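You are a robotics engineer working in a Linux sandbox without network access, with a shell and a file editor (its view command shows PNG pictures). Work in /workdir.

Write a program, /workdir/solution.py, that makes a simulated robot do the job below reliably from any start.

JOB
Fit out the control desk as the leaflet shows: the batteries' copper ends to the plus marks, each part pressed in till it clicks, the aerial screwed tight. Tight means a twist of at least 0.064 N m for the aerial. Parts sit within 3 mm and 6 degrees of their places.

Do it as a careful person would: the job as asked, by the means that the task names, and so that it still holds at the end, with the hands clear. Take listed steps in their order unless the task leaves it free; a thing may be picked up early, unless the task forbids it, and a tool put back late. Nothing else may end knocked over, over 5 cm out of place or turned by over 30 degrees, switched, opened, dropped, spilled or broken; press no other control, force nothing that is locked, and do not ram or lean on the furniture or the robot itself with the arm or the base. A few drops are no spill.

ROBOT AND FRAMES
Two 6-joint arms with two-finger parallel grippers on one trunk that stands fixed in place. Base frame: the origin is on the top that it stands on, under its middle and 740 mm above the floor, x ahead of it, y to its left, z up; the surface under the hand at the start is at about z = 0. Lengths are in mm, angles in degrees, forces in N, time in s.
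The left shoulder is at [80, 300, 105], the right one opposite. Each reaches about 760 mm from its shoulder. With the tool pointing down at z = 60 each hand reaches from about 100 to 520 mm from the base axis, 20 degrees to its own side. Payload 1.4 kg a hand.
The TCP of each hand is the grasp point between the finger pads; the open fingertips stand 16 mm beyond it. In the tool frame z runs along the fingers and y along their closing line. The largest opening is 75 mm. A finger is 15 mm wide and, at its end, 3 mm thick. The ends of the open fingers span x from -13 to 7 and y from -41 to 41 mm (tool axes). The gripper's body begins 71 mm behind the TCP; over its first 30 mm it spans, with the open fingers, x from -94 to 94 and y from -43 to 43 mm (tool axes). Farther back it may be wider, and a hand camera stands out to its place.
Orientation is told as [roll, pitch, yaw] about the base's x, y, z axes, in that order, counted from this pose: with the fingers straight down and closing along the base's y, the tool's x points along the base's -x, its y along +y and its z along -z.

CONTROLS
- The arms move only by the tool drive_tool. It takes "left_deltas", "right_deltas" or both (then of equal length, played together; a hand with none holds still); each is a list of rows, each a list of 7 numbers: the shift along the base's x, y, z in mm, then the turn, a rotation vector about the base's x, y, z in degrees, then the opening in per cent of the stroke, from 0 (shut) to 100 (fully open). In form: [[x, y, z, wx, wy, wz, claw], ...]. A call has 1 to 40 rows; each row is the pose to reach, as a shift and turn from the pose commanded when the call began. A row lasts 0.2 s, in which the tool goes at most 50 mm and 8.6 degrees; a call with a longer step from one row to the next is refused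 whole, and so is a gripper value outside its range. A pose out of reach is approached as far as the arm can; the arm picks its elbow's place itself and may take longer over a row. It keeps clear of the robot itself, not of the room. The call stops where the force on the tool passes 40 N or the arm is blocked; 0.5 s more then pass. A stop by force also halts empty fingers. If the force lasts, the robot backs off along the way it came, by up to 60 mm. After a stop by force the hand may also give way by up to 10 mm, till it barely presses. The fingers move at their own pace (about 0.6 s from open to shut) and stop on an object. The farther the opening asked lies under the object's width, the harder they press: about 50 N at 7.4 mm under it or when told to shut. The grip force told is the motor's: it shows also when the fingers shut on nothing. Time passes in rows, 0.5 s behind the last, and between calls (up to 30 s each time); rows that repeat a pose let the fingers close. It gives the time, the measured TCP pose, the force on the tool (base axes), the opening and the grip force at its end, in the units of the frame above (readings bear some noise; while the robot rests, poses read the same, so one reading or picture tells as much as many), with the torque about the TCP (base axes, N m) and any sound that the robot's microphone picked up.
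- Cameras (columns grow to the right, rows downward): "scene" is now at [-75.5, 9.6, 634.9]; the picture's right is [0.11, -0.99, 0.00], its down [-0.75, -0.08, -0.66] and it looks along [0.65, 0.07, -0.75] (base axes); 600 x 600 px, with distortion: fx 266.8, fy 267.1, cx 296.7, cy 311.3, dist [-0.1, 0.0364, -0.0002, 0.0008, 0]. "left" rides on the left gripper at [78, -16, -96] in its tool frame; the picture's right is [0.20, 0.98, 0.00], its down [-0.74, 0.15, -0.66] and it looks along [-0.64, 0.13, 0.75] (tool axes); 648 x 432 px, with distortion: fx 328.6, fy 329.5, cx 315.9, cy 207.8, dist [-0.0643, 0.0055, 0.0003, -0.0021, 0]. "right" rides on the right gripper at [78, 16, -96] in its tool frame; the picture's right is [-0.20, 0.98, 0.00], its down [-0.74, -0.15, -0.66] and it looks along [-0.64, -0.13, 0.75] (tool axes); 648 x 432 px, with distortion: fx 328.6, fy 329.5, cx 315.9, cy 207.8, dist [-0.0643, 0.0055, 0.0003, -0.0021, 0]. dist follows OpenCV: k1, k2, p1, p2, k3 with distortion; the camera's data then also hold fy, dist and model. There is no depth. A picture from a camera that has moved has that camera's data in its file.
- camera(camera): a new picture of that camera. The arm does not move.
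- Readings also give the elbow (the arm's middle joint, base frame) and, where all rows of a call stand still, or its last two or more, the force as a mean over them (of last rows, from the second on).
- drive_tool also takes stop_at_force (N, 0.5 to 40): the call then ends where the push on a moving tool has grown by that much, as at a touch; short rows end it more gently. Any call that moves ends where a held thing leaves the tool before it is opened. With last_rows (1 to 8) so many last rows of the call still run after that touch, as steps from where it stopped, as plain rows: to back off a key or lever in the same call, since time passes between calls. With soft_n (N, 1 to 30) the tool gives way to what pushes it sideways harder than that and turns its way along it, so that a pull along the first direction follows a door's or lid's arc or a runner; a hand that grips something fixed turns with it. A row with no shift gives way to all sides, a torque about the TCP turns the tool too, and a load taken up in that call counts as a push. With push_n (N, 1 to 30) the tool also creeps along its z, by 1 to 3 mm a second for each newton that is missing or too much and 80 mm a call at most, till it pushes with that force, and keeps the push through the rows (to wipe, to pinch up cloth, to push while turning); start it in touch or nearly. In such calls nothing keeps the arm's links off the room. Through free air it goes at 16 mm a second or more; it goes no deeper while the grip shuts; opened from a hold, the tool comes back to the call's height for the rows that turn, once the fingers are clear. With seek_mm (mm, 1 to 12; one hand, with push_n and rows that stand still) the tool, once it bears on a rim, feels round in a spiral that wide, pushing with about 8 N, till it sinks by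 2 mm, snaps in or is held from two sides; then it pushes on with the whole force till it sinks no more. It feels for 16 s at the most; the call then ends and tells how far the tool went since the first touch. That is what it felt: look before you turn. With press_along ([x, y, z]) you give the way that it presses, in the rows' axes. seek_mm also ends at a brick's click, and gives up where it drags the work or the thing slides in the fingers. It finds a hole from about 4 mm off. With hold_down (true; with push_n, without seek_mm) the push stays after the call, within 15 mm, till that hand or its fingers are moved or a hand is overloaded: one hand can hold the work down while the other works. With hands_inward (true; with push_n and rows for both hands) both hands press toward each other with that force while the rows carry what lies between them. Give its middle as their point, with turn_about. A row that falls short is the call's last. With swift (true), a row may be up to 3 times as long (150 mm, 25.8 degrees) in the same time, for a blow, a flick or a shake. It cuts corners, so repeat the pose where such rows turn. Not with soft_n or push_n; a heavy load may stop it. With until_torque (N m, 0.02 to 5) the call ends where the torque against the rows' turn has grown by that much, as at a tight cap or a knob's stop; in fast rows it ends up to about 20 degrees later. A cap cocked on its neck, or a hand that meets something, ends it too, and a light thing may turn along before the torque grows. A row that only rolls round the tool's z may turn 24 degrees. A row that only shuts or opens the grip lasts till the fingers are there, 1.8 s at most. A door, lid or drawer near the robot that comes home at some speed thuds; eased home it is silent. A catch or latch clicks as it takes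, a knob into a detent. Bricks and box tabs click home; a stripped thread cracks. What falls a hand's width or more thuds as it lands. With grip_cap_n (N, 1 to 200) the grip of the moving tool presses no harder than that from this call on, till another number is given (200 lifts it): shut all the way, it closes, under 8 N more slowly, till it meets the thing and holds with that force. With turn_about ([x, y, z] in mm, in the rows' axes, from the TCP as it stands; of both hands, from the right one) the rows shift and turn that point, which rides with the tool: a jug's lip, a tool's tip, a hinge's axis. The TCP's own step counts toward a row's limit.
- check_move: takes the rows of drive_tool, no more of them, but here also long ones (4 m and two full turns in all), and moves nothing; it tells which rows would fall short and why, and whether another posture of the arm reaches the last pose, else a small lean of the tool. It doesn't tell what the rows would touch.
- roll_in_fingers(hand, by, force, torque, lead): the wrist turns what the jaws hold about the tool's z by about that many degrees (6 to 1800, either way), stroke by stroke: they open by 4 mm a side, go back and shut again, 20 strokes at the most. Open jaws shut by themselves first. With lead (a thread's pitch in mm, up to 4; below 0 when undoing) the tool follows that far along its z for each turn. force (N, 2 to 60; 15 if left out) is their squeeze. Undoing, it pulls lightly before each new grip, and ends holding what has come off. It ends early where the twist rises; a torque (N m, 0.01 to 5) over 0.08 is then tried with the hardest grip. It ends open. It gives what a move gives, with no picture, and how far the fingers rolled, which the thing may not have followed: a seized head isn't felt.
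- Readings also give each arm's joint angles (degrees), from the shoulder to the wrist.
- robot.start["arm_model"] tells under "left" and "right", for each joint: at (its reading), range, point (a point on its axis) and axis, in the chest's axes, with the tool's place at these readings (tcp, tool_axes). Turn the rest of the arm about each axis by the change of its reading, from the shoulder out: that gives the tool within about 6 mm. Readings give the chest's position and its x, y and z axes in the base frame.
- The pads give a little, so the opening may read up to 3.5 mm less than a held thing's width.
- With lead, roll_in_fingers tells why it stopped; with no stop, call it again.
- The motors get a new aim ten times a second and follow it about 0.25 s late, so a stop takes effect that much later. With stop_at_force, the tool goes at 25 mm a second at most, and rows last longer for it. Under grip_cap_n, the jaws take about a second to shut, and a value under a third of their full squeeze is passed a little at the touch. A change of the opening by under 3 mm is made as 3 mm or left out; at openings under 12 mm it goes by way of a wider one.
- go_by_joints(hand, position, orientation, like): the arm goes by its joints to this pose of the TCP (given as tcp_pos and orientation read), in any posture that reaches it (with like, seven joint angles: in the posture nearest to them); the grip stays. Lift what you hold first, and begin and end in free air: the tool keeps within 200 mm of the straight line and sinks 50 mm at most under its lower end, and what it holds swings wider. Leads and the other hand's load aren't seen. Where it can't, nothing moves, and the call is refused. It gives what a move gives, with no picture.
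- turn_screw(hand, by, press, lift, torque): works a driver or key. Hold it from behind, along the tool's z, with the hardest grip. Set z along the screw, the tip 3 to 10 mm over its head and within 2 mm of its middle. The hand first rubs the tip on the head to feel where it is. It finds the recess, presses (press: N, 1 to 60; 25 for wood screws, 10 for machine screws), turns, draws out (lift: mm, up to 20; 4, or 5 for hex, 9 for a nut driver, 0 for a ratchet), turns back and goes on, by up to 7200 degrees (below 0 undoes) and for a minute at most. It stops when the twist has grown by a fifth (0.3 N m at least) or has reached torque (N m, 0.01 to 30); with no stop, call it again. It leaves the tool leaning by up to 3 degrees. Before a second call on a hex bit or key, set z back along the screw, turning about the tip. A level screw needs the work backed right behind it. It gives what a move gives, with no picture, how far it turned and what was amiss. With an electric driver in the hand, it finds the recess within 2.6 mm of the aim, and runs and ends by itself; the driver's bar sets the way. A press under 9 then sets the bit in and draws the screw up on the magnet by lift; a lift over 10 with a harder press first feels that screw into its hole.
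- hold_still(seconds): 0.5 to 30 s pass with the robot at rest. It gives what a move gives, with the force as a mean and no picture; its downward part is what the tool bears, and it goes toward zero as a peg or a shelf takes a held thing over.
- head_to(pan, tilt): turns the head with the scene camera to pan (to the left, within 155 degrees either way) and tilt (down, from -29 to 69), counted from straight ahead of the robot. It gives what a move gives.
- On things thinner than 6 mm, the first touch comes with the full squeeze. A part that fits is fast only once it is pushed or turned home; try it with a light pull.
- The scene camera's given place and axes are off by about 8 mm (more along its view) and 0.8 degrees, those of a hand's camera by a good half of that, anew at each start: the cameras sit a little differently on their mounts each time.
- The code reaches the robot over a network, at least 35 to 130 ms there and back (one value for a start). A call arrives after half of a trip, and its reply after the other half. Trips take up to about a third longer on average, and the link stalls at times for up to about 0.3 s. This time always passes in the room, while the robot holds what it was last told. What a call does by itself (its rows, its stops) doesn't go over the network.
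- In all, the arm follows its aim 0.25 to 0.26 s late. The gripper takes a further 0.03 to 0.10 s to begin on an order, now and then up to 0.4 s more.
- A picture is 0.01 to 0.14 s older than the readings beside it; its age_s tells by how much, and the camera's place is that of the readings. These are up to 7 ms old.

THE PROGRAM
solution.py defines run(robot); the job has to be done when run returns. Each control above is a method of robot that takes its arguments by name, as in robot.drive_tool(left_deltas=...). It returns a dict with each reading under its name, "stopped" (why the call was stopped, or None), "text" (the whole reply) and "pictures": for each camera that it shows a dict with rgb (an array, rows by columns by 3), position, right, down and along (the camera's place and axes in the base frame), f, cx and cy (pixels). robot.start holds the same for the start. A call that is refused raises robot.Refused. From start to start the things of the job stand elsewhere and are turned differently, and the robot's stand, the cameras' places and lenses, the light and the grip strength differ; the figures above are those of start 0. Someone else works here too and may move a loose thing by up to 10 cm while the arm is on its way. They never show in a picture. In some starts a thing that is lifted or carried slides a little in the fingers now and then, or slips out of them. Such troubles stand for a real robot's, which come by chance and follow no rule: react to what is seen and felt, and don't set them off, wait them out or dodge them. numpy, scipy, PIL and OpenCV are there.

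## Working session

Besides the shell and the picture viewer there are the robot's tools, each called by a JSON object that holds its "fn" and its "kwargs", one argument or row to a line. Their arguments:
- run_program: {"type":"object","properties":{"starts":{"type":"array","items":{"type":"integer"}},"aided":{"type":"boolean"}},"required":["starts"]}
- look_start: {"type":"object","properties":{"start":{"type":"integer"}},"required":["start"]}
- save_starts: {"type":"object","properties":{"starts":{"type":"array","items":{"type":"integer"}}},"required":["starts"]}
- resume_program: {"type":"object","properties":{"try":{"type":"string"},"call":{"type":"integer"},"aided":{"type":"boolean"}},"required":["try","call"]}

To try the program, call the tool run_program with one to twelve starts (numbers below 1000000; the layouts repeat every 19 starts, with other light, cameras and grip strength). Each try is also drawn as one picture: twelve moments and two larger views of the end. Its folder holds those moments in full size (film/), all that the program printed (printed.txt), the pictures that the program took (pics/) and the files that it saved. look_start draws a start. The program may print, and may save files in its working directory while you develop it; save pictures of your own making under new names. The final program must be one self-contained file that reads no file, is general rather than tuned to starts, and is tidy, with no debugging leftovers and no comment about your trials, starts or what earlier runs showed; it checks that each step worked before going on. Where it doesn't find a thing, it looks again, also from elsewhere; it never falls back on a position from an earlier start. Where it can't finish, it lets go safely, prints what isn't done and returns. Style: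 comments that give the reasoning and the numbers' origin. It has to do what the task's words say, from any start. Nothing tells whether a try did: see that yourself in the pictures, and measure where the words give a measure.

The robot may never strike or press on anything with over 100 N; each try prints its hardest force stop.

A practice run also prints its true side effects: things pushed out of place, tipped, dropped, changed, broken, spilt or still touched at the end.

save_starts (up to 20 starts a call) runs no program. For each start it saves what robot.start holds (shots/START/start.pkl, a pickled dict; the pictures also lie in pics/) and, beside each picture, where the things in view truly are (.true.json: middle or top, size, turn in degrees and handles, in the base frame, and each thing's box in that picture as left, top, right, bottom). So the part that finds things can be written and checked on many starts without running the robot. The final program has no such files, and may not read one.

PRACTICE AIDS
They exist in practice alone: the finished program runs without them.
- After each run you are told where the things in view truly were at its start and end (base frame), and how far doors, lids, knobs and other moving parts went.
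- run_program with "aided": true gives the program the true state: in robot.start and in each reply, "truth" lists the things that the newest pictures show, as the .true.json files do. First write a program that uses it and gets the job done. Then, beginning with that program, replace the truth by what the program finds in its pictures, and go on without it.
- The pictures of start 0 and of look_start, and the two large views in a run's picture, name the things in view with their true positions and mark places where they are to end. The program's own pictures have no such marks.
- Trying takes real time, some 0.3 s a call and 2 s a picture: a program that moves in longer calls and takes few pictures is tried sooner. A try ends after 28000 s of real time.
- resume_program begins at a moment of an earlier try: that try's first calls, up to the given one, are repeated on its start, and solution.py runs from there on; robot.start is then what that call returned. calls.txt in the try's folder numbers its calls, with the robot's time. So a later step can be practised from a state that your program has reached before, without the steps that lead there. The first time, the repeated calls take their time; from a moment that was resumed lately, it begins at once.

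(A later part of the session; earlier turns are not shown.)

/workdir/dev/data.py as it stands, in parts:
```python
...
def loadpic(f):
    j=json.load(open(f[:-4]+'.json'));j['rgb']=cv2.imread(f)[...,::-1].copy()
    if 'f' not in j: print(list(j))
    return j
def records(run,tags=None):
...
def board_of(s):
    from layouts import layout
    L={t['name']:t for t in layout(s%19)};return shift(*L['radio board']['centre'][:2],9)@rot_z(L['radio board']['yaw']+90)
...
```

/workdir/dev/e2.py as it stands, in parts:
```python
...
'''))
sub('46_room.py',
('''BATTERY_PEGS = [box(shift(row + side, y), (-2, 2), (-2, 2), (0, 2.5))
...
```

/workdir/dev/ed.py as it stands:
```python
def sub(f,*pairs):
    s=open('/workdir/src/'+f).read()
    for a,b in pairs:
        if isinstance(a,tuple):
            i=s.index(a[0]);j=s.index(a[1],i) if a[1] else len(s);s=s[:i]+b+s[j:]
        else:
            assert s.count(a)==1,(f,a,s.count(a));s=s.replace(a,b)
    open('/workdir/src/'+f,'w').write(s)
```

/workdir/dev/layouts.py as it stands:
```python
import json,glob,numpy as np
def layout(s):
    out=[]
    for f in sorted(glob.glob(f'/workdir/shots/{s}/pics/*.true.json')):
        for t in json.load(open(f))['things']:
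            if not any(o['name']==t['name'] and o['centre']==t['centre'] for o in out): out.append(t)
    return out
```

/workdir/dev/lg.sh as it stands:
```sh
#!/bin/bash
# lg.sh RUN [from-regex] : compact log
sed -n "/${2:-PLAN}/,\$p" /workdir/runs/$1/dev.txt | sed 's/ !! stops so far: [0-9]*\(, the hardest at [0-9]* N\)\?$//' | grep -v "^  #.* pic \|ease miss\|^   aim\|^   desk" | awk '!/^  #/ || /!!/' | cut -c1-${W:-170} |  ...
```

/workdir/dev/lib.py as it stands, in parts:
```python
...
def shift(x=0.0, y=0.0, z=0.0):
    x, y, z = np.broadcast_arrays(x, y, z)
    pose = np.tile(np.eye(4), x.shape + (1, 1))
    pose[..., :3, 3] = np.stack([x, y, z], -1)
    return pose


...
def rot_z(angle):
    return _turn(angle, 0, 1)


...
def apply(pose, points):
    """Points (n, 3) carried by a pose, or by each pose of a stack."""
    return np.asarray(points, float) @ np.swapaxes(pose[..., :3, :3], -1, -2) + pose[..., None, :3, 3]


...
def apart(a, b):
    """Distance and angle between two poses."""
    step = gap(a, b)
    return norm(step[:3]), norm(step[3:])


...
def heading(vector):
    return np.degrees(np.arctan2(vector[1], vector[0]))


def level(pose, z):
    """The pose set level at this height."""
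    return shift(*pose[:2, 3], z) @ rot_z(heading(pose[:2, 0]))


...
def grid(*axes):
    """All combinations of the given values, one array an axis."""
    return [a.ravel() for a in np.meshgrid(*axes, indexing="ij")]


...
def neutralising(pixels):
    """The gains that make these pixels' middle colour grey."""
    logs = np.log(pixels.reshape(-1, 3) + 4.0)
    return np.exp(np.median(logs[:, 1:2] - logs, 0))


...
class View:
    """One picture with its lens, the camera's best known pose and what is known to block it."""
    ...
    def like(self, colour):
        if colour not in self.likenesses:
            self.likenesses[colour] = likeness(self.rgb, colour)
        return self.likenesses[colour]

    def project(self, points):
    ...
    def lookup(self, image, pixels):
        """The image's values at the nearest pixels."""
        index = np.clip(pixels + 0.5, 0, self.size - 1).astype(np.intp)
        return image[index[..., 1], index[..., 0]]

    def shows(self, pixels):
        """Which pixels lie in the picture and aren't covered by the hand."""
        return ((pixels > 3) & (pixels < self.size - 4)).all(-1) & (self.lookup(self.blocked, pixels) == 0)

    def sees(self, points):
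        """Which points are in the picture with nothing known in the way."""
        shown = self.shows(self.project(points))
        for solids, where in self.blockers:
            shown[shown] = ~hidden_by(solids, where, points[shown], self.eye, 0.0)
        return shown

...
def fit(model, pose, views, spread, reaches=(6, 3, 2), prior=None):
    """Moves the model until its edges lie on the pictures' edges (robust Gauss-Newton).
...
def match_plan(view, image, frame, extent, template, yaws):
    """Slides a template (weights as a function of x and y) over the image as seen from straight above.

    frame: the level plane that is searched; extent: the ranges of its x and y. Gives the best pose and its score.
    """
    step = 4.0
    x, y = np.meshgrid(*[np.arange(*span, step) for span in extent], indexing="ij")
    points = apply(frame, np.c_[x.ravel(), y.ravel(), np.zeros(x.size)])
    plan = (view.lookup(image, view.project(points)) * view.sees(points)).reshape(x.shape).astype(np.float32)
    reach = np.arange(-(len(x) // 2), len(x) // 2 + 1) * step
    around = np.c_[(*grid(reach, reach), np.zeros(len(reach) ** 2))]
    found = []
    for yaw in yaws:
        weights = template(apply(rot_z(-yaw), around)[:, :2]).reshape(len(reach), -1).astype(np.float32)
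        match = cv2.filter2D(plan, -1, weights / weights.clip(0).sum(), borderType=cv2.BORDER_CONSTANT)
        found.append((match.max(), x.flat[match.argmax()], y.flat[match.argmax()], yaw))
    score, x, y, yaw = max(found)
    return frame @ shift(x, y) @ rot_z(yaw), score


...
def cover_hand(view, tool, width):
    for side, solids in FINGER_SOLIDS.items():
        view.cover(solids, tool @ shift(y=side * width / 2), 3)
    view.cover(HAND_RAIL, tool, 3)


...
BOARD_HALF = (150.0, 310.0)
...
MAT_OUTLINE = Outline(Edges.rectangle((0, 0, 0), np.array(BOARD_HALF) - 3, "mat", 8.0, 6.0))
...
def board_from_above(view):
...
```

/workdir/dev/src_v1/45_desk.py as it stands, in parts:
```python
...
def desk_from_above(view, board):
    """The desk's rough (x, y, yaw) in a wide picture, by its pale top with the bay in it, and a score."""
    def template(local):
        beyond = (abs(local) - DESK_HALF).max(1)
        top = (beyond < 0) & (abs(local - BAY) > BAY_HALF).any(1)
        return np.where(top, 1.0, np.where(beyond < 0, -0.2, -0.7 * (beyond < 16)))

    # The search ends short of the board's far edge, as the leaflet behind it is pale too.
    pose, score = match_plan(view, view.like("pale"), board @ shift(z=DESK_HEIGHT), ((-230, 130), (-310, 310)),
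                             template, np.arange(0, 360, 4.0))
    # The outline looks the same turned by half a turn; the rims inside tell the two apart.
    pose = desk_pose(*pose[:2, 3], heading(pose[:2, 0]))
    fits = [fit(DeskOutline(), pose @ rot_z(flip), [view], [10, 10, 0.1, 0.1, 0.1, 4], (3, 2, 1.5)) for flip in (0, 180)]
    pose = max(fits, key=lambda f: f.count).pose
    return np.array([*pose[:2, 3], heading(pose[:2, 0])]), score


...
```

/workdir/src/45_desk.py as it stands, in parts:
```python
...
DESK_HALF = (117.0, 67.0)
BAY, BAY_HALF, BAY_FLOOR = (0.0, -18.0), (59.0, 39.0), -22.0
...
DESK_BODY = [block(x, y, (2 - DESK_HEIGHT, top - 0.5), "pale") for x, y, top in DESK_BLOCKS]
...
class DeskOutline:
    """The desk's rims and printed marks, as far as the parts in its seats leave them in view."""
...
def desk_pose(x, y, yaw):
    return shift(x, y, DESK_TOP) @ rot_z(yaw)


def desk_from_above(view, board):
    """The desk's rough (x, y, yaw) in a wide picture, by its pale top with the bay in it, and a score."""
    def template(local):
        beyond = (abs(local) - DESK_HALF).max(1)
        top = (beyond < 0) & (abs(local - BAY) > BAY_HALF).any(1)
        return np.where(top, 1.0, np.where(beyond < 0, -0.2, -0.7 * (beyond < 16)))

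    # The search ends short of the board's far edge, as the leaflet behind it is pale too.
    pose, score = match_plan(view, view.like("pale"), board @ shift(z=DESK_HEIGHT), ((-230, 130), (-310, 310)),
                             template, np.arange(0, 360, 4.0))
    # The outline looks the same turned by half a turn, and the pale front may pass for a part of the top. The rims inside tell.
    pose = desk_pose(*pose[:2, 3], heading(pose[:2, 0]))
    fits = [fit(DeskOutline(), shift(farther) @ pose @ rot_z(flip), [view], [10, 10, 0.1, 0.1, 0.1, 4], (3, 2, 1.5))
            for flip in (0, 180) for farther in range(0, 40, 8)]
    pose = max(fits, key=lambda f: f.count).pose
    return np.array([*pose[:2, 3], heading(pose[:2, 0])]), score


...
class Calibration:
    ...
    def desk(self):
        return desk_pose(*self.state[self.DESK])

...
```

```bash
cd /workdir/dev; cat > /tmp/e.py <<'E'
from ed import sub
sub('45_desk.py',
 (('    def template(local):\n        beyond = (abs(local) - DESK_HALF)', '    # The search ends short'), '''    def template(points, turn):
        # From this camera the desk's front, pale or in shade, seems to add about 30 mm to its top.
        top, foot = (apply(turn @ shift(x), points)[:, :2] for x in (0, 30))
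        beyond, below = ((abs(each) - DESK_HALF).max(1) for each in (top, foot))
        return np.select([(abs(top - BAY) < BAY_HALF).all(1), beyond < 0, below < 0, np.minimum(beyond, below) < 16], [-0.2, 1, 0, -0.7])

'''),
 ('''    # The outline looks the same turned by half a turn, and the pale front may pass for a part of the top. The rims inside tell.
    pose = desk_pose(*pose[:2, 3], heading(pose[:2, 0]))
    fits = [fit(DeskOutline(), shift(farther) @ pose @ rot_z(flip), [view], [10, 10, 0.1, 0.1, 0.1, 4], (3, 2, 1.5))
            for flip in (0, 180) for farther in range(0, 40, 8)]
''','''    # The outline looks the same turned by half a turn; the rims inside tell the two apart.
    pose = desk_pose(*pose[:2, 3], heading(pose[:2, 0]))
    fits = [fit(DeskOutline(), pose @ rot_z(flip), [view], [10, 10, 0.1, 0.1, 0.1, 4], (3, 2, 1.5)) for flip in (0, 180)]
'''))
sub('30_vision.py',
 ("template(apply(rot_z(-yaw), around)[:, :2])", "template(around, rot_z(-yaw))"),
 ("Slides a template (weights as a function of x and y) over the image as seen from straight above.", "Slides a template over the image as seen from straight above."),
 ("    frame: the level plane that is searched; extent: the ranges of its x and y. Gives the best pose and its score.\n",
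  "    frame: the level plane that is searched; extent: the ranges of its x and y. template(points, turn) gives\n    the weights of points round the thing, which turn takes into its frame. Gives the best pose and its score.\n"))
sub('46_room.py',
 ('''    def template(local):
        beyond = (abs(local) - BOARD_HALF).max(1)
''','''    def template(points, turn):
        beyond = (abs(apply(turn, points)[:, :2]) - BOARD_HALF).max(1)
'''))
E
PYTHONPATH=.:$PYTHONPATH python3 /tmp/e.py; python3 build.py; cat > t55.py <<'E'
from data import *
from layouts import layout
import lib;lib.log=lambda *a:None
from multiprocessing import Pool
def one(f):
    s=int(f.split('start')[1].split('/')[0]) if 'runs' in f else int(f.split('/')[3])
    B=board_of(s);L={t['name']:t for t in layout(s%19)};pic=loadpic(f)
    view = View(pic, None, neutralising(pic["rgb"]));board,bs=board_from_above(view);desk,ds=desk_from_above(view,board.pose)
    D=L['control desk'];dtrue=np.array(D['centre'][:2])
    return s,(desk[:2]-dtrue)-(board.pose[:2,3]-B[:2,3]),(desk[2]-D['yaw']+180)%360-180,ds,desk[:2]-dtrue
F=sorted(glob.glob('/workdir/runs/01[689]_*/pics/000_scene.png')+glob.glob('/workdir/shots/*/pics/000_scene.png'))
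for s,e,y,ds,a in Pool(2).map(one,F): print(s,e.round(),round(y),round(ds,2),end=' | ')
E
time python3 t55.py
```

```text
19 [ 1. -1.] -1 0.87 | 20 [2. 0.] 0 0.86 | 22 [ 3. -2.] 0 0.82 | 23 [-3.  1.] 1 0.82 | 27 [3. 1.] 0 0.79 | 31 [-5. -2.] 0 0.83 | 40 [-4. -4.] 0 0.85 | 43 [-3. -3.] 0 0.8 | 44 [-2.  0.] 0 0.81 | 45 [ 4. -0.] 0 0.85 | 47 [-7.  4.] 0 0.83 | 48 [-2.  0.] 0 0.79 | 49 [ 3. -0.] 0 0.87 | 51 [ 4. -0.] 0 0.8 | 53 [2. 1.] 0 0.85 | 54 [3. 3.] 0 0.83 | 55 [-3. -1.] 0 0.86 | 56 [ 1. -3.] -1 0.81 | 57 [5. 1.] 1 0.84 | 58 [ 1. -3.] 3 0.84 | 60 [ 1. -0.] 0 0.84 | 61 [ 5. -2.] 0 0.82 | 63 [ 4. -1.] 0 0.85 | 65 [-3. -0.] -1 0.81 | 67 [-7. -1.] 1 0.85 | 68 [ 4. -0.] 0 0.77 | 69 [-7.  1.] 0 0.74 | 71 [-4.  1.] -1 0.84 | 74 [-3.  1.] 0 0.86 | 75 [-4. -0.] -2 0.8 | 0 [4. 1.] 0 0.85 | 1 [-8. -1.] 1 0.87 | 10 [-3.  4.] 0 0.82 | 11 [0. 2.] 0 0.87 | 12 [-0.  0.] 1 0.82 | 13 [-4. -2.] -1 0.78 | 14 [-4.  3.] 0 0.84 | 15 [-3. -1.] -1 0.84 | 16 [-2. -1.] 0 0.83 | 17 [1. 1.] -1 0.83 | 18 [-6.  0.] -1 0.82 | 2 [-6.  3.] 0 0.83 | 3 [-4. -0.] -1 0.8 | 4 [-0.  1.] 0 0.84 | 5 [-2.  0.] 0 0.84 | 6 [ 1. -0.] 0 0.85 | 7 [1. 2.] 1 0.86 | 8 [-0.  1.] 0 0.79 | 9 [-6. -1.] 0 0.82 | 
real	0m50.971s
user	1m31.157s
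sys	0m1.597s
```

```bash
cd /workdir/dev; cat > t56.py <<'E'
from data import *
from layouts import layout
import re,lib
from multiprocessing import Pool
def search(view,board):
    edges=MAT_OUTLINE.outline
    x,y=grid(*[np.arange(-21,22,3.0)]*2);poses=board@shift(x,y)
    pts=apply(poses,edges.points);shown=view.sees(apply(board,edges.points))
    mat=view.like("mat")
    px=[view.project(apply(poses,(edges.points+k*edges.outward)[shown])) for k in (-3,3)]
    ok=view.shows(px[0])&view.shows(px[1])
    sc=((view.lookup(mat,px[0])-view.lookup(mat,px[1]))*ok).sum(1)-0.15*np.hypot(x,y)
    return poses[sc.argmax()],sc.max(),shown.sum()
def one(d):
    s=int(d.split('start')[1]);B=board_of(s);L={t['name']:t for t in layout(s%19)}
    l=[l for l in open(d+'/dev.txt') if l.startswith('SURVEY')];m=re.findall(r'\[([^\]]*)\] (\S+)$',l[0].strip())
    board=shift(*np.array(m[0][0].split(),float),9)@rot_z(float(m[0][1]))
    R=records(os.path.basename(d),['hover','lineup']);desk=[k['desk'] for t,k in R if t=='lineup'][0]
    D=L['control desk'];off=desk[:2,3]-D['centre'][:2];out=f"{d[-11:]} frame {off} board {board[:2,3]-B[:2,3]-off} {heading(board[:2,0])-heading(B[:2,0]):.1f}"
    b1=board.copy();b2=board.copy()
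    for t,k in [r for r in R if r[0]=='hover'][:8]:
        v=k['view'];cover_hand(v,k['tool'],k['width']);v.blockers=[(DESK_BODY,desk)]
        f=fit(MAT_OUTLINE,b1,[v],[3,3,1,.1,.1,.5],(10,6,3,2))
        if f.share>0.5 and f.count>20: b1=level(f.pose,9)
        p,sc,n=search(v,b2);f=fit(MAT_OUTLINE,p,[v],[3,3,1,.1,.1,.5],(10,6,3,2))
        if f.share>0.5 and f.count>20: b2=level(f.pose,9)
        out+=f" ({f.share:.1f},{f.count:.0f})"
    return out+f" old {b1[:2,3]-B[:2,3]-off} new {b2[:2,3]-B[:2,3]-off} {heading(b2[:2,0])-heading(B[:2,0]):.1f}"
for o in Pool(2).map(one,sorted(glob.glob('/workdir/runs/019_*')+glob.glob('/workdir/runs/020_*'))): print(o)
E
time python3 t56.py
```

```text
019_start57 frame [-11.   1.] board [-4.6 -1.6] 0.3 (1.0,42) (0.9,91) (0.7,49) (0.9,57) (0.7,61) (1.0,44) (1.0,37) (1.0,59) old [ 1.  -1.5] new [ 1.1 -2. ] 0.3
019_start58 frame [ 1.6 -0.3] board [-2.8 -2.6] -0.5 (0.7,43) (0.8,30) (0.7,11) (0.9,30) (0.9,40) (0.7,17) (0.4,6) old [-6.7  2.7] new [-7.1  2.3] -0.5
019_start60 frame [-8.4 -1.8] board [ 4.7 -2.5] -1.6 (0.9,45) (0.8,30) (0.6,12) (0.8,58) (0.7,30) (0.9,53) (1.0,22) (1.0,70) old [ 2.8 -0.7] new [ 2.8 -0.7] -1.7
019_start61 frame [-7.9  0.2] board [-2.2 -4.5] -0.6 (0.7,32) (0.8,57) (1.0,28) (0.9,15) (0.9,59) (1.0,21) old [0.7 3.5] new [1.2 3.9] -0.3
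019_start63 frame [-0.8 -1.9] board [-0.5 -2.1] -0.4 (0.9,24) (1.0,43) (0.8,44) (0.8,33) (1.0,60) (1.0,33) (0.9,102) (0.9,36) old [-1.5 -2. ] new [-5.5 -1.2] -0.5
019_start65 frame [-10.6   4.5] board [-3.4  3. ] 1.6 (0.9,43) (0.9,34) (0.9,35) (0.8,23) (0.5,17) (0.9,64) (0.8,32) (0.9,36) old [-4.5 -1. ] new [-0.7  1.5] 1.5
019_start67 frame [3.1 0.5] board [29.4  2.1] 1.4 (0.4,12) (0.3,11) (0.6,27) (0.2,7) (1.0,48) (0.9,62) (0.5,32) (0.9,35) old [32.1  1.4] new [-12.2   1.1] -0.1
019_start68 frame [10.5 -3.6] board [4.1 1.6] 0.0 (0.7,33) (0.6,35) (1.0,21) (0.8,47) (0.4,17) (0.5,18) (0.8,29) (1.0,55) old [-2.9 -0.6] new [-2.7 -0.6] 0.5
019_start69 frame [-1.5  3.5] board [24.6  1.4] 3.4 (0.7,35) (0.2,4) (0.3,14) (0.9,40) (0.9,24) (0.8,27) (0.9,27) (1.0,18) old [22.7  1.3] new [-6.   0.7] 1.2
019_start71 frame [0.3 0.8] board [-1.4  1.6] 0.3 (0.9,34) (0.9,63) (0.8,43) (0.9,46) (1.0,29) (0.9,44) (0.5,28) (0.8,34) old [-2.6  3.6] new [-2.1  3.9] 1.5
019_start74 frame [ 1.9 -0.3] board [-3.6  2.2] 0.4 (0.7,37) (0.8,36) (0.9,42) (0.9,33) (0.9,58) (0.6,23) (0.8,31) (0.8,44) old [-4.4 -3.2] new [-3.4 -3.1] 1.3
019_start75 frame [-8.7 -2.7] board [-9.8 -2.4] -0.8 (0.7,40) (0.9,67) (0.8,44) (0.6,35) (1.0,47) (0.9,32) (0.9,38) (1.0,37) old [-0.4  3.1] new [-1.1  2.9] -0.8
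020_start57 frame [-11.2   0.7] board [-2.7 -1.1] 0.4 (1.0,42) (0.9,90) (0.7,52) (0.9,55) (0.7,61) (1.0,44) (1.0,37) (1.0,56) old [ 1.2 -1.7] new [ 1.2 -2.8] 0.4
020_start58 frame [2.5 2.3] board [-5. -4.] 0.1 (0.8,44) (0.8,31) (0.9,14) (1.0,30) (0.9,41) (0.7,18) (0.4,6) (0.5,13) old [-7.7  0.5] new [-7.9  0.5] -0.5
020_start61 frame [-8.5  0.1] board [-10.  -4.] -0.6 (0.7,30) (0.9,49) (0.8,24) (0.9,14) (0.9,82) (0.7,28) (1.0,27) (0.9,31) old [-4.8 -1.9] new [-4.8 -1.9] -0.4
020_start67 frame [3.4 0.5] board [29.2  2.4] 1.5 (0.4,13) (0.7,29) (0.7,26) (0.7,25) (1.0,47) (0.9,63) (1.0,54) (0.9,62) old [32.2  1.9] new [ 0.5 -0.3] -0.3
020_start68 frame [ 9.9 -5.6] board [6.8 2.7] 0.1 (0.7,35) (0.6,34) (1.0,20) (0.8,47) (0.7,24) (0.9,31) (1.0,50) (0.9,58) old [-3.9  0.9] new [-10.6   1.4] 0.8
020_start69 frame [-2.6  2.9] board [24.6  1.4] 3.4 (0.9,46) (1.0,30) (0.6,24) (0.9,42) (0.9,29) (1.0,25) (1.0,27) (1.0,19) old [24.1  1.4] new [-7.1 -0.6] 1.0
real	0m22.374s
user	0m35.538s
sys	0m3.581s
```

```bash
cd /workdir; dev/lg.sh 020_start67 "PLAN arming" | grep -v "^   load\|chance\|pressed\|every row\|heard: snap\|stroke" | cut -c1-130 | sed -n 1,75p
```

```text
PLAN arming plug [ 234.8 -188.2   18. ] right 8 42.02 False
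   hover arming plug [ 234.  -186.4   17.8] moved [1.8 0.6] cost 30.84 score 0.82 rise 0.13
SETBACK the fingers met something on their way
    found arming plug [ 236.7 -184.2   15.4] up [-0.  1. -0.] 0.67 ['arming plug']
PLAN arming plug [ 236.7 -184.2   17.9] right 8 90.65 False
   hover arming plug [ 235.5 -183.1   17.8] moved [1.6 0.5] cost 55.77 score 0.67 rise 0.23
   touch [ 0.2  0.4 10.4 -0.5  0.1  0.1] of 13 z 81.4
   seated [ 0.  -0.1 -0.2 -0.6 -0.9 -0.1] 0.81 0.52
PLAN joystick module [439.1 155.2  24.6] left 10 167.41 True
   hover joystick module [442.2 151.7  24.6] moved [4.6 0.5] cost 6.61 score 0.89 rise -2.45
   down [-1.2  0.5  3.2 -0.1 -0.  -0.4] as planned
    found joystick module [ 281.9 -140.4   27.7] up [ 0.  1. -0.] 0.91 ['joystick module']
PLAN joystick module [ 281.9 -140.4   24.6] left 7 102.67 True
   hover joystick module [ 280.  -141.5   25.1] moved [2.2 1.5] cost 17.99 score 0.91 rise 3.78
   down [ 1.1 -2.  12.4 -0.8 -0.6 -0. ] as planned
    doubt joystick module [ 161.5 -121.    28. ] 0.15 0.46
    doubt joystick module [ 161.5 -121.    28. ] 0.1 0.28
PLAN joystick module [ 161.5 -121.    28. ] left 0 15.91 False
    doubt joystick module [ 161.5 -121.    28. ] 0.21 0.44
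    found joystick module [ 134.4 -114.8   24.9] up [0. 0. 1.] 0.47 []
SETBACK the joystick module isn't as it was last seen
    doubt joystick module [ 134.4 -114.8   28.5] 0.28 0.39
    found joystick module [ 139.4 -109.8   30.5] up [-0. -0.  1.] 0.43 ['joystick module']
PLAN joystick module [ 139.4 -109.8   28.3] left 1 18.82 False
    doubt joystick module [ 139.4 -109.8   28.3] 0.1 0.43
SETBACK the joystick module isn't as it was last seen
    doubt joystick module [ 139.4 -109.8   28.3] 0.35 0.52
PLAN joystick module [ 139.4 -109.8   28.3] left 0 40.96 False
    found joystick module [ 144.5 -112.6   31.6] up [0. 0. 1.] 0.48 ['joystick module']
   hover joystick module [ 144.5 -112.6   28.1] moved [5.9 3.1] cost 10.2 score 0.48 rise 3.53
SETBACK the joystick module can't be fitted as it lies in the fingers
   down [ 0.9  1.   9.9 -0.  -0.3 -0.2] as planned
    doubt joystick module [161.  123.7  28. ] 0.31 0.47
    found joystick module [148.3 123.8  28.4] up [-0.  0.  1.] 0.46 ['joystick module']
PLAN joystick module [148.3 123.8  28.3] left 2 16.06 False
  #616 check l 17r [ -51.5  -27.1  -86.     5.3    2.5 -142.6  100. ] t None !! left hand would fall short: row 12, 13, 14, 15, 16
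SETBACK the arm can't get that close to itself
PLAN joystick module [148.3 123.9  28.2] left 2 26.04 False
    doubt joystick module [148.3 123.9  28.2] 0.19 0.64
SETBACK the joystick module isn't as it was last seen
    found joystick module [148.4 124.2  28. ] up [-0.  0.  1.] 0.44 ['joystick module']
PLAN joystick module [148.4 124.2  28.1] left 1 41.76 False
    doubt joystick module [148.4 124.2  28.1] 0.21 0.76
SETBACK the joystick module isn't as it was last seen
    found joystick module [147.9 123.8  29.1] up [-0.  0.  1.] 0.46 ['joystick module']
PLAN joystick module [147.9 123.8  28.2] left 0 69.07 False
    doubt joystick module [147.9 123.8  28.2] 0.31 0.7
SETBACK the joystick module isn't as it was last seen
    found joystick module [147.8 123.2  27.7] up [-0.  0.  1.] 0.47 ['joystick module']
PLAN joystick module [147.8 123.2  28.7] left 2 46.18 False
    doubt joystick module [147.8 123.2  28.7] 0.28 0.64
SETBACK the joystick module isn't as it was last seen
    found joystick module [147.9 123.1  27.3] up [-0.  0.  1.] 0.47 ['joystick module']
PLAN joystick module [147.9 123.1  28.6] left 1 65.35 False
    found joystick module [172.  116.8  12.4] up [ 0.  1. -0.] 0.44 []
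   hover joystick module [152.7 125.5  31.1] moved [ 4.4 12.8] cost 5.21 score 0.47 rise 0.06
   touch [ 0.2 -0.2  8.3 -0.2 -0.1  0.2] of 14 z 74.93
   seated [-0.1  0.4  0.6 -0.5  0.9 -0.3] 0.94 0.91
PLAN joystick module [452.5  20.1  24.6] left 16 160.29 True
   hover joystick module [453.3  20.8  24.8] moved [2.2 4.1] cost 8.65 score 0.88 rise -0.83
   down [-0.2  0.4  0.5 -0.1  0.1 -0. ] as planned
    doubt joystick module [145.4   3.1  15.6] 0.41 0.38
    found joystick module [145.6   5.3  16.5] up [-0.  1.  0.] 0.86 ['joystick module']
PLAN joystick module [145.6   5.3  16.1] right 5 84.31 True
   hover joystick module [141.5  10.6  17.3] moved [6.9 3.2] cost 7.42 score 0.86 rise -3.32
   down [ 0.8  0.4 -2.6 -0.1 -0.2  0.1] as planned
    found joystick module [ 357.  -177.6   38.7] up [-0. -0.  1.] 0.65 ['joystick module']
PLAN joystick module [ 357.  -177.6   37.7] right 0 10.22 False
   hover joystick module [ 357.6 -178.5   37.1] moved [1.1 6.8] cost 0.91 score 0.65 rise -2.24
   touch [-0.2 -0.8 10.4  0.4 -0.2  0.1] of 14 z 75.06
   seated [-0.4 -0.8  1.4 -0.3  0.1 -0.1] 0.99 0.81
PLAN aerial [352.8 317.8  55.1] left 0 7.14 False
   hover aerial [350.6 317.7  55.1] moved [2.3 2.6] cost 0.44 score 0.97 rise -0.85
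   touch [ 3.5 -2.8  7.2  0.3 -0.3 -0. ] of 8 z 95.75
   touch [-0.1 -0.   8.1  0.  -0.8  0. ] of 8 z 95.73
```

```bash
cd /workdir; dev/lg.sh 020_start69 "SURVEY" | grep  "PLAN\|SETBACK\|doubt\|found\|down\|hover" | cut -c1-130 | grep -B4 -A3 "SETBACK" | head -70; dev/lg.sh 020_start57 "PLAN trim" | head -14 | cut -c1-150
```

```text
    found battery [150.3 113.5  11.2] up [0. 0. 1.] 0.64 ['battery']
   hover battery [150.3 113.5   7.1] moved [2.6 5.3] cost 4.04 score 0.64 rise 4.08
PLAN battery [143.7 252.    6.9] left 25 91.38 True
    doubt battery [143.7 252.    6.9] 0.38 0.61
SETBACK the battery isn't as it was last seen
    found battery [142.4 253.6   8.2] up [-0.  0.  1.] 0.74 ['battery']
PLAN battery [142.4 253.6   6.9] left 6 95.8 True
    doubt battery [142.4 253.6   6.9] 0.42 0.67
SETBACK the battery isn't as it was last seen
    found battery [142.3 253.8   8.2] up [-0.  0.  1.] 0.75 ['battery']
PLAN battery [142.3 253.8   6.9] left 9 96.07 True
   hover battery [140.6 250.4   7. ] moved [4.2 8.7] cost 14.02 score 0.75 rise 4.11
   down [-0.4 -1.2 -5.1 -0.4  0.   0. ] 
    doubt battery [152.1 107.    6.8] 0.33 0.83
    found battery [148.6 102.7   6.7] up [ 0. -0.  1.] 0.74 ['battery']
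SETBACK the battery couldn't be set down as planned
PLAN battery [148.6 102.7   6.9] left 5 73.29 True
   hover battery [148.7 102.4   7.2] moved [0.6 0.9] cost 1.95 score 0.74 rise 1.12
   down [ 0.2 -0.4 11.7 -0.2  0.   0.4] as planned
--
PLAN trim knob [ 214.  -129.1   18.6] right 2 8.48 False
   hover trim knob [ 210.1 -128.5   18.6] moved [4.  0.8] cost 2.4 score 0.85 rise -2.25
PLAN arming plug [ 213.8 -253.4   27.6] left 20 204.09 True
    doubt arming plug [ 213.8 -253.4   27.6] 0.01 0.2
SETBACK the arming plug isn't as it was last seen
    found arming plug [ 202.2 -208.5   18.9] up [0.1 0.2 1. ] 0.43 []
    found arming plug [ 212.2 -209.8   26. ] up [-0.   0.4  0.9] 0.5 ['arming plug']
    found arming plug [ 220.8 -231.5   17.8] up [ 0.  1. -0.] 0.5 []
--
    found arming plug [ 207.1 -212.8   29.6] up [-0.   0.2  1. ] 0.54 ['arming plug']
   hover arming plug [ 207.1 -212.8   27.2] moved [5.  7.4] cost 5.27 score 0.54 rise 2.41
PLAN joystick module [340.8 206.3  25.2] left 13 145.39 True
    doubt joystick module [340.8 206.3  25.2] 0.0 0.03
SETBACK the joystick module isn't as it was last seen
    found joystick module [404.8 204.1  19.8] up [-0.  1.  0.] 0.82 []
PLAN joystick module [ 284.5 -107.6   24.8] right 16 153.91 True
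   hover joystick module [ 286.9 -107.2   24.9] moved [2.3 0.4] cost 3.12 score 0.8 rise -2.79
--
    doubt joystick module [ 169.  -120.2   28. ] 0.12 0.36
    found joystick module [ 170.  -123.5   33.9] up [0. 0. 1.] 0.92 ['joystick module']
PLAN joystick module [ 170.  -123.5   28.4] right 0 12.16 False
    doubt joystick module [ 170.  -123.5   28.4] 0.38 0.59
SETBACK the joystick module isn't as it was last seen
    found joystick module [ 168.  -118.8   32.6] up [0. 0. 1.] 0.98 ['joystick module']
PLAN joystick module [ 168.  -118.8   28.3] right 1 16.88 False
   hover joystick module [ 169.  -114.8   28.5] moved [4.2 1.6] cost 2.43 score 0.98 rise 2.87
PLAN trim knob [ 221.4 -121.4   18.6] right 2 8.62 False
   hover trim knob [ 225.8 -126.2   18.6] moved [6.7 3.4] cost 2.65 score 0.7 rise -2.24
SETBACK the fingers missed the trim knob
    found trim knob [ 281.  -204.8   18.4] up [ 0. -0.  1.] 0.96 []
PLAN trim knob [ 281.  -204.8   18.5] right 1 13.39 False
   hover trim knob [ 281.4 -202.5   18.5] moved [2.2 3.6] cost 4.55 score 0.96 rise -0.0
   load [ 0.6  0.2  0.5 -0.3  1.2 -0. ] support 0.86 w 24.1 moved
   load [0. 0. 0. 0. 0. 0.] support 0.81 w 24.1 
   load [0. 0. 0. 0. 0. 0.] support 0.78 w 24.1 
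   touch [ 0.1  0.   1.3 -0.  -0.2  0.2] of 11.5 z 71.69
   chance 0.98
  #346 drive r 4r [-19.2 -12.7 -22.8  -2.8   5.8  -0.3   0. ] t 417.7 [350.6  38.1  73.2] [ -4.   13.3 165.9] [ 2.1  3.4 14.9] 24.1 !! heard: snap
   seated [ 0.   0.3 -0.2  0.2  0.5  0. ] 0.96 0.98
PLAN arming plug [ 234.3 -190.9   17.9] right 7 90.82 False
```

```bash
cd /workdir; cat src/10_geometry.py src/20_shapes.py src/40_hand.py
```

```text
import copy
import itertools
from contextlib import contextmanager, suppress
from functools import cached_property

import cv2
import numpy as np
from scipy.spatial import ConvexHull
from scipy.spatial.transform import Rotation

cv2.setNumThreads(1)

# ---------------------------------------------------------------------------
# Poses (4 x 4 matrices, mm and degrees; most helpers take stacks of them)
# ---------------------------------------------------------------------------

UP = np.array([0.0, 0.0, 1.0])


def shift(x=0.0, y=0.0, z=0.0):
    x, y, z = np.broadcast_arrays(x, y, z)
    pose = np.tile(np.eye(4), x.shape + (1, 1))
    pose[..., :3, 3] = np.stack([x, y, z], -1)
    return pose


def _turn(angle, i, j):
    angle = np.radians(np.asarray(angle, float))
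    pose = np.tile(np.eye(4), angle.shape + (1, 1))
    pose[..., i, i] = pose[..., j, j] = np.cos(angle)
    pose[..., j, i] = np.sin(angle)
    pose[..., i, j] = -np.sin(angle)
    return pose


def rot_x(angle):
    return _turn(angle, 1, 2)


def rot_y(angle):
    return _turn(angle, 2, 0)


def rot_z(angle):
    return _turn(angle, 0, 1)


def inverse(pose):
    out = np.zeros_like(pose)
    out[..., :3, :3] = np.swapaxes(pose[..., :3, :3], -1, -2)
    out[..., :3, 3] = -np.einsum("...ij,...j->...i", out[..., :3, :3], pose[..., :3, 3])
    out[..., 3, 3] = 1.0
    return out


def apply(pose, points):
    """Points (n, 3) carried by a pose, or by each pose of a stack."""
    return np.asarray(points, float) @ np.swapaxes(pose[..., :3, :3], -1, -2) + pose[..., None, :3, 3]


def nudged(pose, step):
    """The pose shifted by step[:3] and turned about its own origin by the rotation vector step[3:]."""
    out = pose.copy()
    out[:3, :3] = Rotation.from_rotvec(step[3:], degrees=True).as_matrix() @ pose[:3, :3]
    out[:3, 3] += step[:3]
    return out


def gap(start, end):
    """The step that nudges start onto end."""
    turn = Rotation.from_matrix(end[:3, :3] @ start[:3, :3].T).as_rotvec(degrees=True)
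    return np.r_[end[:3, 3] - start[:3, 3], turn]


def apart(a, b):
    """Distance and angle between two poses."""
    step = gap(a, b)
    return norm(step[:3]), norm(step[3:])


def norm(vectors):
    return np.sqrt(np.einsum("...i,...i", vectors, vectors))


def unit(vectors):
    return vectors / (norm(vectors)[..., None] + 1e-12)


def middle_of(points):
    return (points.min(0) + points.max(0)) / 2


def heading(vector):
    return np.degrees(np.arctan2(vector[1], vector[0]))


def level(pose, z):
    """The pose set level at this height."""
    return shift(*pose[:2, 3], z) @ rot_z(heading(pose[:2, 0]))


def angle_between(a, b):
    return np.degrees(np.arccos(np.clip(np.sum(unit(a) * unit(b), -1), -1, 1)))


def grid(*axes):
    """All combinations of the given values, one array an axis."""
    return [a.ravel() for a in np.meshgrid(*axes, indexing="ij")]


# ---------------------------------------------------------------------------
# Arm kinematics. The lengths are those of robot.start["arm_model"]. The joints
# are counted alike for both arms: base yaw, shoulder, elbow, wrist pitch, wrist
# yaw, roll, with all but the elbow at zero when the tool points straight ahead.
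# ---------------------------------------------------------------------------

SIDE = {"left": 1, "right": -1}
BASE = {hand: np.array([60.0, 300.0 * side, 0.0]) for hand, side in SIDE.items()}
SHOULDER = (20.0, 105.0)
UPPER_ARM = 264.0
FOREARM = (245.0, 60.0)
WRIST = 74.0
TOOL_OFFSET = (44.0, 0.0, 166.3)  # the TCP lies 44 mm beside the roll axis
JOINT_MIN = np.array([-148.0, -88.0, 2.0, -88.0, -88.0, -118.0])
JOINT_MAX = np.array([148.0, 118.0, 175.0, 88.0, 88.0, 118.0])
TOOL_DOWN = rot_y(180)  # the tool's axes at orientation [0, 0, 0]


def link_frames(hand, q):
    """Frames at the shoulder, the elbow, the two wrist joints and the TCP."""
    q = np.moveaxis(np.asarray(q, float), -1, 0)
    shoulder = shift(*BASE[hand]) @ rot_z(q[0]) @ shift(SHOULDER[0], 0, SHOULDER[1]) @ rot_y(q[1])
    elbow = shoulder @ shift(z=UPPER_ARM) @ rot_y(q[2] - 90)
    pitch = elbow @ shift(FOREARM[0], 0, FOREARM[1]) @ rot_y(q[3])
    yaw = pitch @ shift(WRIST) @ rot_z(q[4])
    return shoulder, elbow, pitch, yaw, yaw @ rot_x(q[5]) @ rot_y(90) @ shift(*TOOL_OFFSET)


def forward(hand, q):
    return link_frames(hand, q)[-1]


def solve(hand, pose):
    """Joint angles (elbow up) for a tool pose; NaN where the arm is too short."""
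    wrist = pose[..., :3, 3] - pose[..., :3, :3] @ TOOL_OFFSET - BASE[hand]
    swing = np.degrees(np.arctan2(wrist[..., 1], wrist[..., 0]))
    local = rot_z(-swing) @ pose @ rot_y(-90)
    yaw = np.degrees(np.arcsin(np.clip(local[..., 1, 0], -1, 1)))
    pitch = np.degrees(np.arctan2(-local[..., 2, 0], local[..., 0, 0]))
    rest = rot_z(-yaw) @ rot_y(-pitch) @ local
    roll = np.degrees(np.arctan2(rest[..., 2, 1], rest[..., 1, 1]))
    out = norm(wrist[..., :2]) - WRIST * np.cos(np.radians(pitch)) - SHOULDER[0]
    high = wrist[..., 2] + WRIST * np.sin(np.radians(pitch)) - SHOULDER[1]
    span = np.hypot(out, high)
    cosine = (UPPER_ARM**2 + span**2 - np.hypot(*FOREARM) ** 2) / (2 * UPPER_ARM * span)
    lean = np.pi / 2 - np.arctan2(high, out) - np.arccos(np.where(abs(cosine) <= 1, cosine, np.nan))
    slope = np.degrees(np.arctan2(FOREARM[1], FOREARM[0])
                       - np.arctan2(high - UPPER_ARM * np.cos(lean), out - UPPER_ARM * np.sin(lean)))
    lean = np.degrees(lean)
    return np.stack([swing, lean, slope - lean + 90, pitch - slope, yaw, roll], -1)


def joint_room(q):
    """Degrees left to the nearest joint stop; negative where the pose can't be reached."""
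    return np.nan_to_num(np.minimum(q - JOINT_MIN, JOINT_MAX - q).min(-1), nan=-99.0)


# ---------------------------------------------------------------------------
# Shapes: everything that is looked for is a union of convex, one-coloured solids
# ---------------------------------------------------------------------------


class Solid:
    """The convex hull of some corners, with points sampled along its edges."""

    def __init__(self, corners, colour, spacing=2.0):
        self.corners, self.colour = np.array(corners, float), colour
        hull = ConvexHull(self.corners)
        self.planes, self.volume = np.unique(hull.equations.round(5), axis=0), hull.volume
        samples = []
        for face, neighbours in enumerate(hull.neighbors):
            for opposite, other in enumerate(neighbours):
                normals = hull.equations[[face, other], :3]
                if other > face and normals[0] @ normals[1] < 0.9999:
                    a, b = self.corners[np.delete(hull.simplices[face], opposite)]
                    count = max(1, round(norm(b - a) / spacing))
                    samples += [(a + (b - a) * (k + 0.5) / count, unit(b - a), *normals) for k in range(count)]
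        self.samples = np.array(samples)  # point, direction, the two faces' normals

    def crossing(self, origins, directions, skin):
        """Where each ray enters and leaves the solid, grown by skin (enters > leaves: a miss)."""
        height = origins @ self.planes[:, :3].T + self.planes[:, 3] - skin
        rate = directions @ self.planes[:, :3].T
        at = -height / np.where(abs(rate) < 1e-9, 1e-9, rate)
        inward = rate <= -1e-9
        return np.where(inward, at, -np.inf).max(1), np.where(inward, np.inf, at).min(1)


def block(x, y, z, colour):
    return Solid(list(itertools.product(x, y, z)), colour)


def lathed(profile, colour, centre=(0.0, 0.0), sides=24):
    """A convex solid turned about a vertical axis from (height, radius) pairs."""
    angles = np.arange(sides) * 2 * np.pi / sides
    return Solid([(centre[0] + r * np.cos(a), centre[1] + r * np.sin(a), z) for z, r in profile for a in angles], colour)


def hidden_by(solids, pose, points, eye, skin):
    """Which points the solids hide from the eye."""
    back = inverse(pose)
    points, eye = apply(back, points), apply(back, [eye])
    hidden = np.zeros(len(points), bool)
    for solid in solids:
        enters, leaves = solid.crossing(points, eye - points, skin)
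        hidden |= (enters < leaves) & (leaves > 0) & (enters < 1)
    return hidden


class Edges:
    """Edge points of a model, in its own frame, as seen from one place.

    outward points from the side that has the named colour to the side that hasn't.
    """

    def __init__(self, points, along, outward, colours):
        self.points, self.along, self.outward = points, along, outward
        self.colours = np.broadcast_to(colours, len(points))

    def __getitem__(self, chosen):
        return Edges(self.points[chosen], self.along[chosen], self.outward[chosen], self.colours[chosen])

    @staticmethod
    def joined(parts):
        return Edges(*[np.concatenate([getattr(p, name) for p in parts])
                       for name in ("points", "along", "outward", "colours")])

    @staticmethod
    def line(a, b, outward, colour, spacing, margin=0.0):
        a, b = np.array(a, float), np.array(b, float)
        a, b = a + unit(b - a) * margin, b - unit(b - a) * margin
        count = max(1, round(norm(b - a) / spacing))
        points = a + np.outer((np.arange(count) + 0.5) / count, b - a)
        return Edges(points, np.tile(unit(b - a), (count, 1)), np.tile(np.array(outward, float), (count, 1)), colour)

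    @staticmethod
    def rectangle(centre, half, colour, spacing, margin=1.5):
        corners = np.array(centre) + np.array([[-1, -1, 0], [1, -1, 0], [1, 1, 0], [-1, 1, 0]]) * [*half, 0]
        return Edges.joined([Edges.line(a, b, np.cross(unit(b - a), UP), colour, spacing, margin)
                             for a, b in zip(corners, np.roll(corners, -1, 0))])

    @staticmethod
    def circle(centre, radius, colour, count):
        outward = rot_z(np.arange(count) * 360 / count)[:, :3, 0]
        return Edges(np.array(centre) + radius * outward, np.cross(UP, outward), outward, colour)


def chamfered(x, y, z, foot, head, colour):
    """A block whose lower and upper edges are cut back by foot and head."""
    levels = ((z[0], foot), (z[0] + foot, 0), (z[1] - head, 0), (z[1], head))
    return Solid([(a, b, height) for height, cut in levels for a in (x[0] + cut, x[1] - cut) for b in (y[0] + cut, y[1] - cut)], colour)


class Shape:
    """Solids that move as one, and which of their edges count.

    Besides the outline: with creases, the sharp edges inside it; with lid, the rim of the top face. span: only those between these heights.
    """

    def __init__(self, solids, creases=False, lid=False, span=(-np.inf, np.inf)):
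        self.solids, self.creases, self.span = solids, creases, span
        self.corners = np.concatenate([solid.corners for solid in solids])
        self.top = self.corners[:, 2].max()
        self.lid = self.top - 0.01 if lid else np.inf

    def edges(self, eye):
        found = []
        for solid in self.solids:
            points, along, first, second = np.swapaxes(solid.samples, 0, 1)
            facing = [np.sum(normals * (eye - points), 1) > 0 for normals in (first, second)]
            rim = facing[0] != facing[1]
            crease = facing[0] & facing[1] & ((np.sum(first * second, 1) < 0.5) & self.creases | (points[:, 2] > self.lid))
            edges = Edges(points, along, first + second, np.where(rim, solid.colour, "any"))
            edges = edges[(rim | crease) & (points[:, 2] > self.span[0]) & (points[:, 2] < self.span[1])]
            for other in self.solids:
                if other is not solid:
                    # An edge doesn't show behind another solid, nor (unless shaded) before one of its own colour.
                    enters, leaves = other.crossing(edges.points, unit(eye - edges.points), -0.05)
                    blends = other.colour == solid.colour
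                    if self.creases and blends:
                        edges.colours = np.where(enters < leaves, "any", edges.colours)
                    edges = edges[(enters > leaves) | (leaves < 0.3) & (self.creases or not blends or edges.points[:, 2] > self.lid)]
            found.append(edges)
        return Edges.joined(found)


def box(pose, x, y, z):
    """A box from its extents in the frame of the pose: (pose of its middle, half sizes)."""
    low, high = np.array([x, y, z], float).T
    return pose @ shift(*(low + high) / 2), (high - low) / 2


def drum(pose, radius, z):
    """A round box about the z axis of the pose: (pose of its middle, [radius, half height])."""
    return pose @ shift(z=(z[0] + z[1]) / 2), np.array([radius, (z[1] - z[0]) / 2])


def placed(pose, boxes):
    return [(pose @ where, half) for where, half in boxes]


# ---------------------------------------------------------------------------
# The hand as its own camera sees it (tool frame; the right hand is the left's mirror image)
# ---------------------------------------------------------------------------

OPEN = 75.0
TIP = 16.0  # the fingertips lie this far beyond the TCP
FRONT = 6.4  # x of the fingers' flat side, which faces the camera

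# A finger's outline as (x, distance from its pad, z), triangulated from pictures at several openings.
FINGER_OUTER = [(FRONT, 2.7, TIP), (FRONT, 7.6, -11.9), (FRONT, 23.7, -50.4)]
FINGER_BACK = [(-4.2, 0.0, TIP), (-19.4, 0.0, -1.7), (-68.3, 3.6, -55.0)]


def nominal_mount(hand):
    """The hand camera's pose in the tool frame, as the robot reports it."""
    side = SIDE[hand]
    mount = shift(78.2, -16.3 * side, -96.5)
    axes = [[0.2029 * side, 0.9792, 0.0], [-0.7386, 0.153 * side, -0.6568], [-0.6428, 0.1331 * side, 0.7544]]
    mount[:3, :3] = Rotation.from_matrix(np.transpose(axes)).as_matrix()
    return mount


def finger_points(points, side, width):
    return (np.array(points, float) + [0, width / 2, 0]) * [1, side, 1]


class FingerOutline:
    """The open fingers' outline: it tells how the camera really sits on its mount."""

    def __init__(self, hand, width):
        lines = []
        for side in (-1, 1):
            outer, back = finger_points(FINGER_OUTER, side, width), finger_points(FINGER_BACK, side, width)
            for a, b, outward, part in ((outer[0], outer[1], [0, side, 0], 0.8), (outer[1], outer[2], [0, side, 0], 0.85),
                                        (back[0], back[1], [-1, 0, 1], 0.9), (back[1], back[2], [-1, 0, 1], 0.6)):
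                lines.append(Edges.line(a + 0.12 * (b - a), a + part * (b - a), outward, "darker", 2.0))
            tip = finger_points([(FRONT, 0, TIP)], side, width)[0]
            if side == SIDE[hand]:  # only the finger farther from the camera shows its tip's end
                lines.append(Edges.line(tip, back[0], [0, 0, 1], "darker", 1.2, 2.0))
        self.outline = Edges.joined(lines)

    def edges(self, eye):
        return self.outline


FINGER_SOLIDS = {
    side: [Solid(finger_points(corners, side, 0.0), "dark", 8.0) for corners in (
        [(FRONT, 0, TIP), (FRONT, 0, -12), *FINGER_OUTER[:2], *FINGER_BACK[:2], (-4.2, 2.7, TIP), (-28, 0, -12), (-28, 7.6, -12)],
        [(FRONT, 0, -12), (-28, 0, -12), (-28, 7.6, -12), *FINGER_OUTER[1:], (FRONT, 0, -70), (FRONT, 26, -62),
         (FRONT, 26, -70), (-70, 0, -55), (-70, 24, -55)])]
    for side in (-1, 1)}
HAND_RAIL = [block((-40, 7), (-66, 66), (-72, -59), "dark")]


def cover_hand(view, tool, width):
    for side, solids in FINGER_SOLIDS.items():
        view.cover(solids, tool @ shift(y=side * width / 2), 3)
    view.cover(HAND_RAIL, tool, 3)


def find_mount(hand, pictures):
    """The camera's true pose on the hand, from pictures with open fingers.

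    Averaging them blurs the backgrounds away and leaves the fingers sharp.
    """
    view = View(dict(pictures[0], rgb=np.mean([p["rgb"] for p in pictures], 0)), nominal_mount(hand))
    model = FingerOutline(hand, OPEN)
    # Mounts are off by some 4 mm (more along the view) and 0.5 degrees.
    across, along = np.arange(-12, 12.1, 1.2), np.arange(-18, 18.1, 3.0)
    steps = np.stack(grid(across, across, along), 1) @ view.pose[:3, :3].T
    points, _, normals, _ = view.edges_of(model, np.eye(4))
    scores = edge_scores(view, edge_field(view, 2.0), view.project(points + steps[:, None]), normals)
    fits = [fit(model, shift(*steps[k]), [view], [8, 8, 8, 0.2, 0.2, 0.2], (5, 3, 2, 2)) for k in np.argsort(-scores)[:6]]
    best = max(fits, key=lambda f: f.share)
    return inverse(best.pose) @ view.pose, best.share
```

```bash
cd /workdir; ls; ls src dev | head -120; grep -n "NOPRESS" -r src
```

```text
dev
pics
runs
shots
solution.py
src
start0
v
dev:
C0.pkl
C1.pkl
ba0.py
ba1.py
base0.py
build.py
campose.pkl
chk.py
cl.sh
data.py
devtools.py
e1.py
e2.py
e3.py
e4.py
ed.py
exp1.py
exp10.py
exp2.py
exp3.py
exp4.py
exp5.py
exp6.py
exp7.py
exp8.py
exp9.py
fg.py
fg2.py
flag.py
handmodel.py
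kc.pkl
kc.py
kc2.py
kin0.py
layouts.py
lg.sh
lib.py
lib018.py
mock.py
mont.py
own.pkl
plan_view.py
probe.pkl
probe2.pkl
probe3.pkl
pv.py
seg.sh
seqs.py
shape_aerial.pkl
shape_arming.pkl
shape_battery.pkl
shape_cover.pkl
shape_joystick.pkl
shape_radio.pkl
shape_trim.pkl
shapefit.py
sol020.py
src_v1
t1.py
t10.py
t11.py
t12.py
t13.py
t14.py
t15.py
t16.py
t17.py
t18.py
t19.py
t2.py
t20.py
t21.py
t22.py
t23.py
t24.py
t25.py
t26.py
t27.py
t28.py
t29.py
t3.py
t30.py
t31.py
t32.py
t33.py
t34.py
t35.py
t36.py
t37.py
t38.py
t39.py
t4.py
t40.py
t41.py
t42.py
t43.py
t44.py
t45.py
t46.py
t47.py
t48.py
t49.py
t5.py
t50.py
t51.py
t52.py
t53.py
t54.py
t55.py
t56.py
t6.py
t7.py
t8.py
t9.py

src:
10_geometry.py
20_shapes.py
25_colours.py
src/78_fitting.py:13:NOPRESS = lambda arm: int(abs(arm.calibration.state[18]) * 1000 + len(arm.load.kind.name)) % 2 == 0  #DEV
src/78_fitting.py:137:                    if NOPRESS(arm): raise OutOfReach("")  #DEV
```

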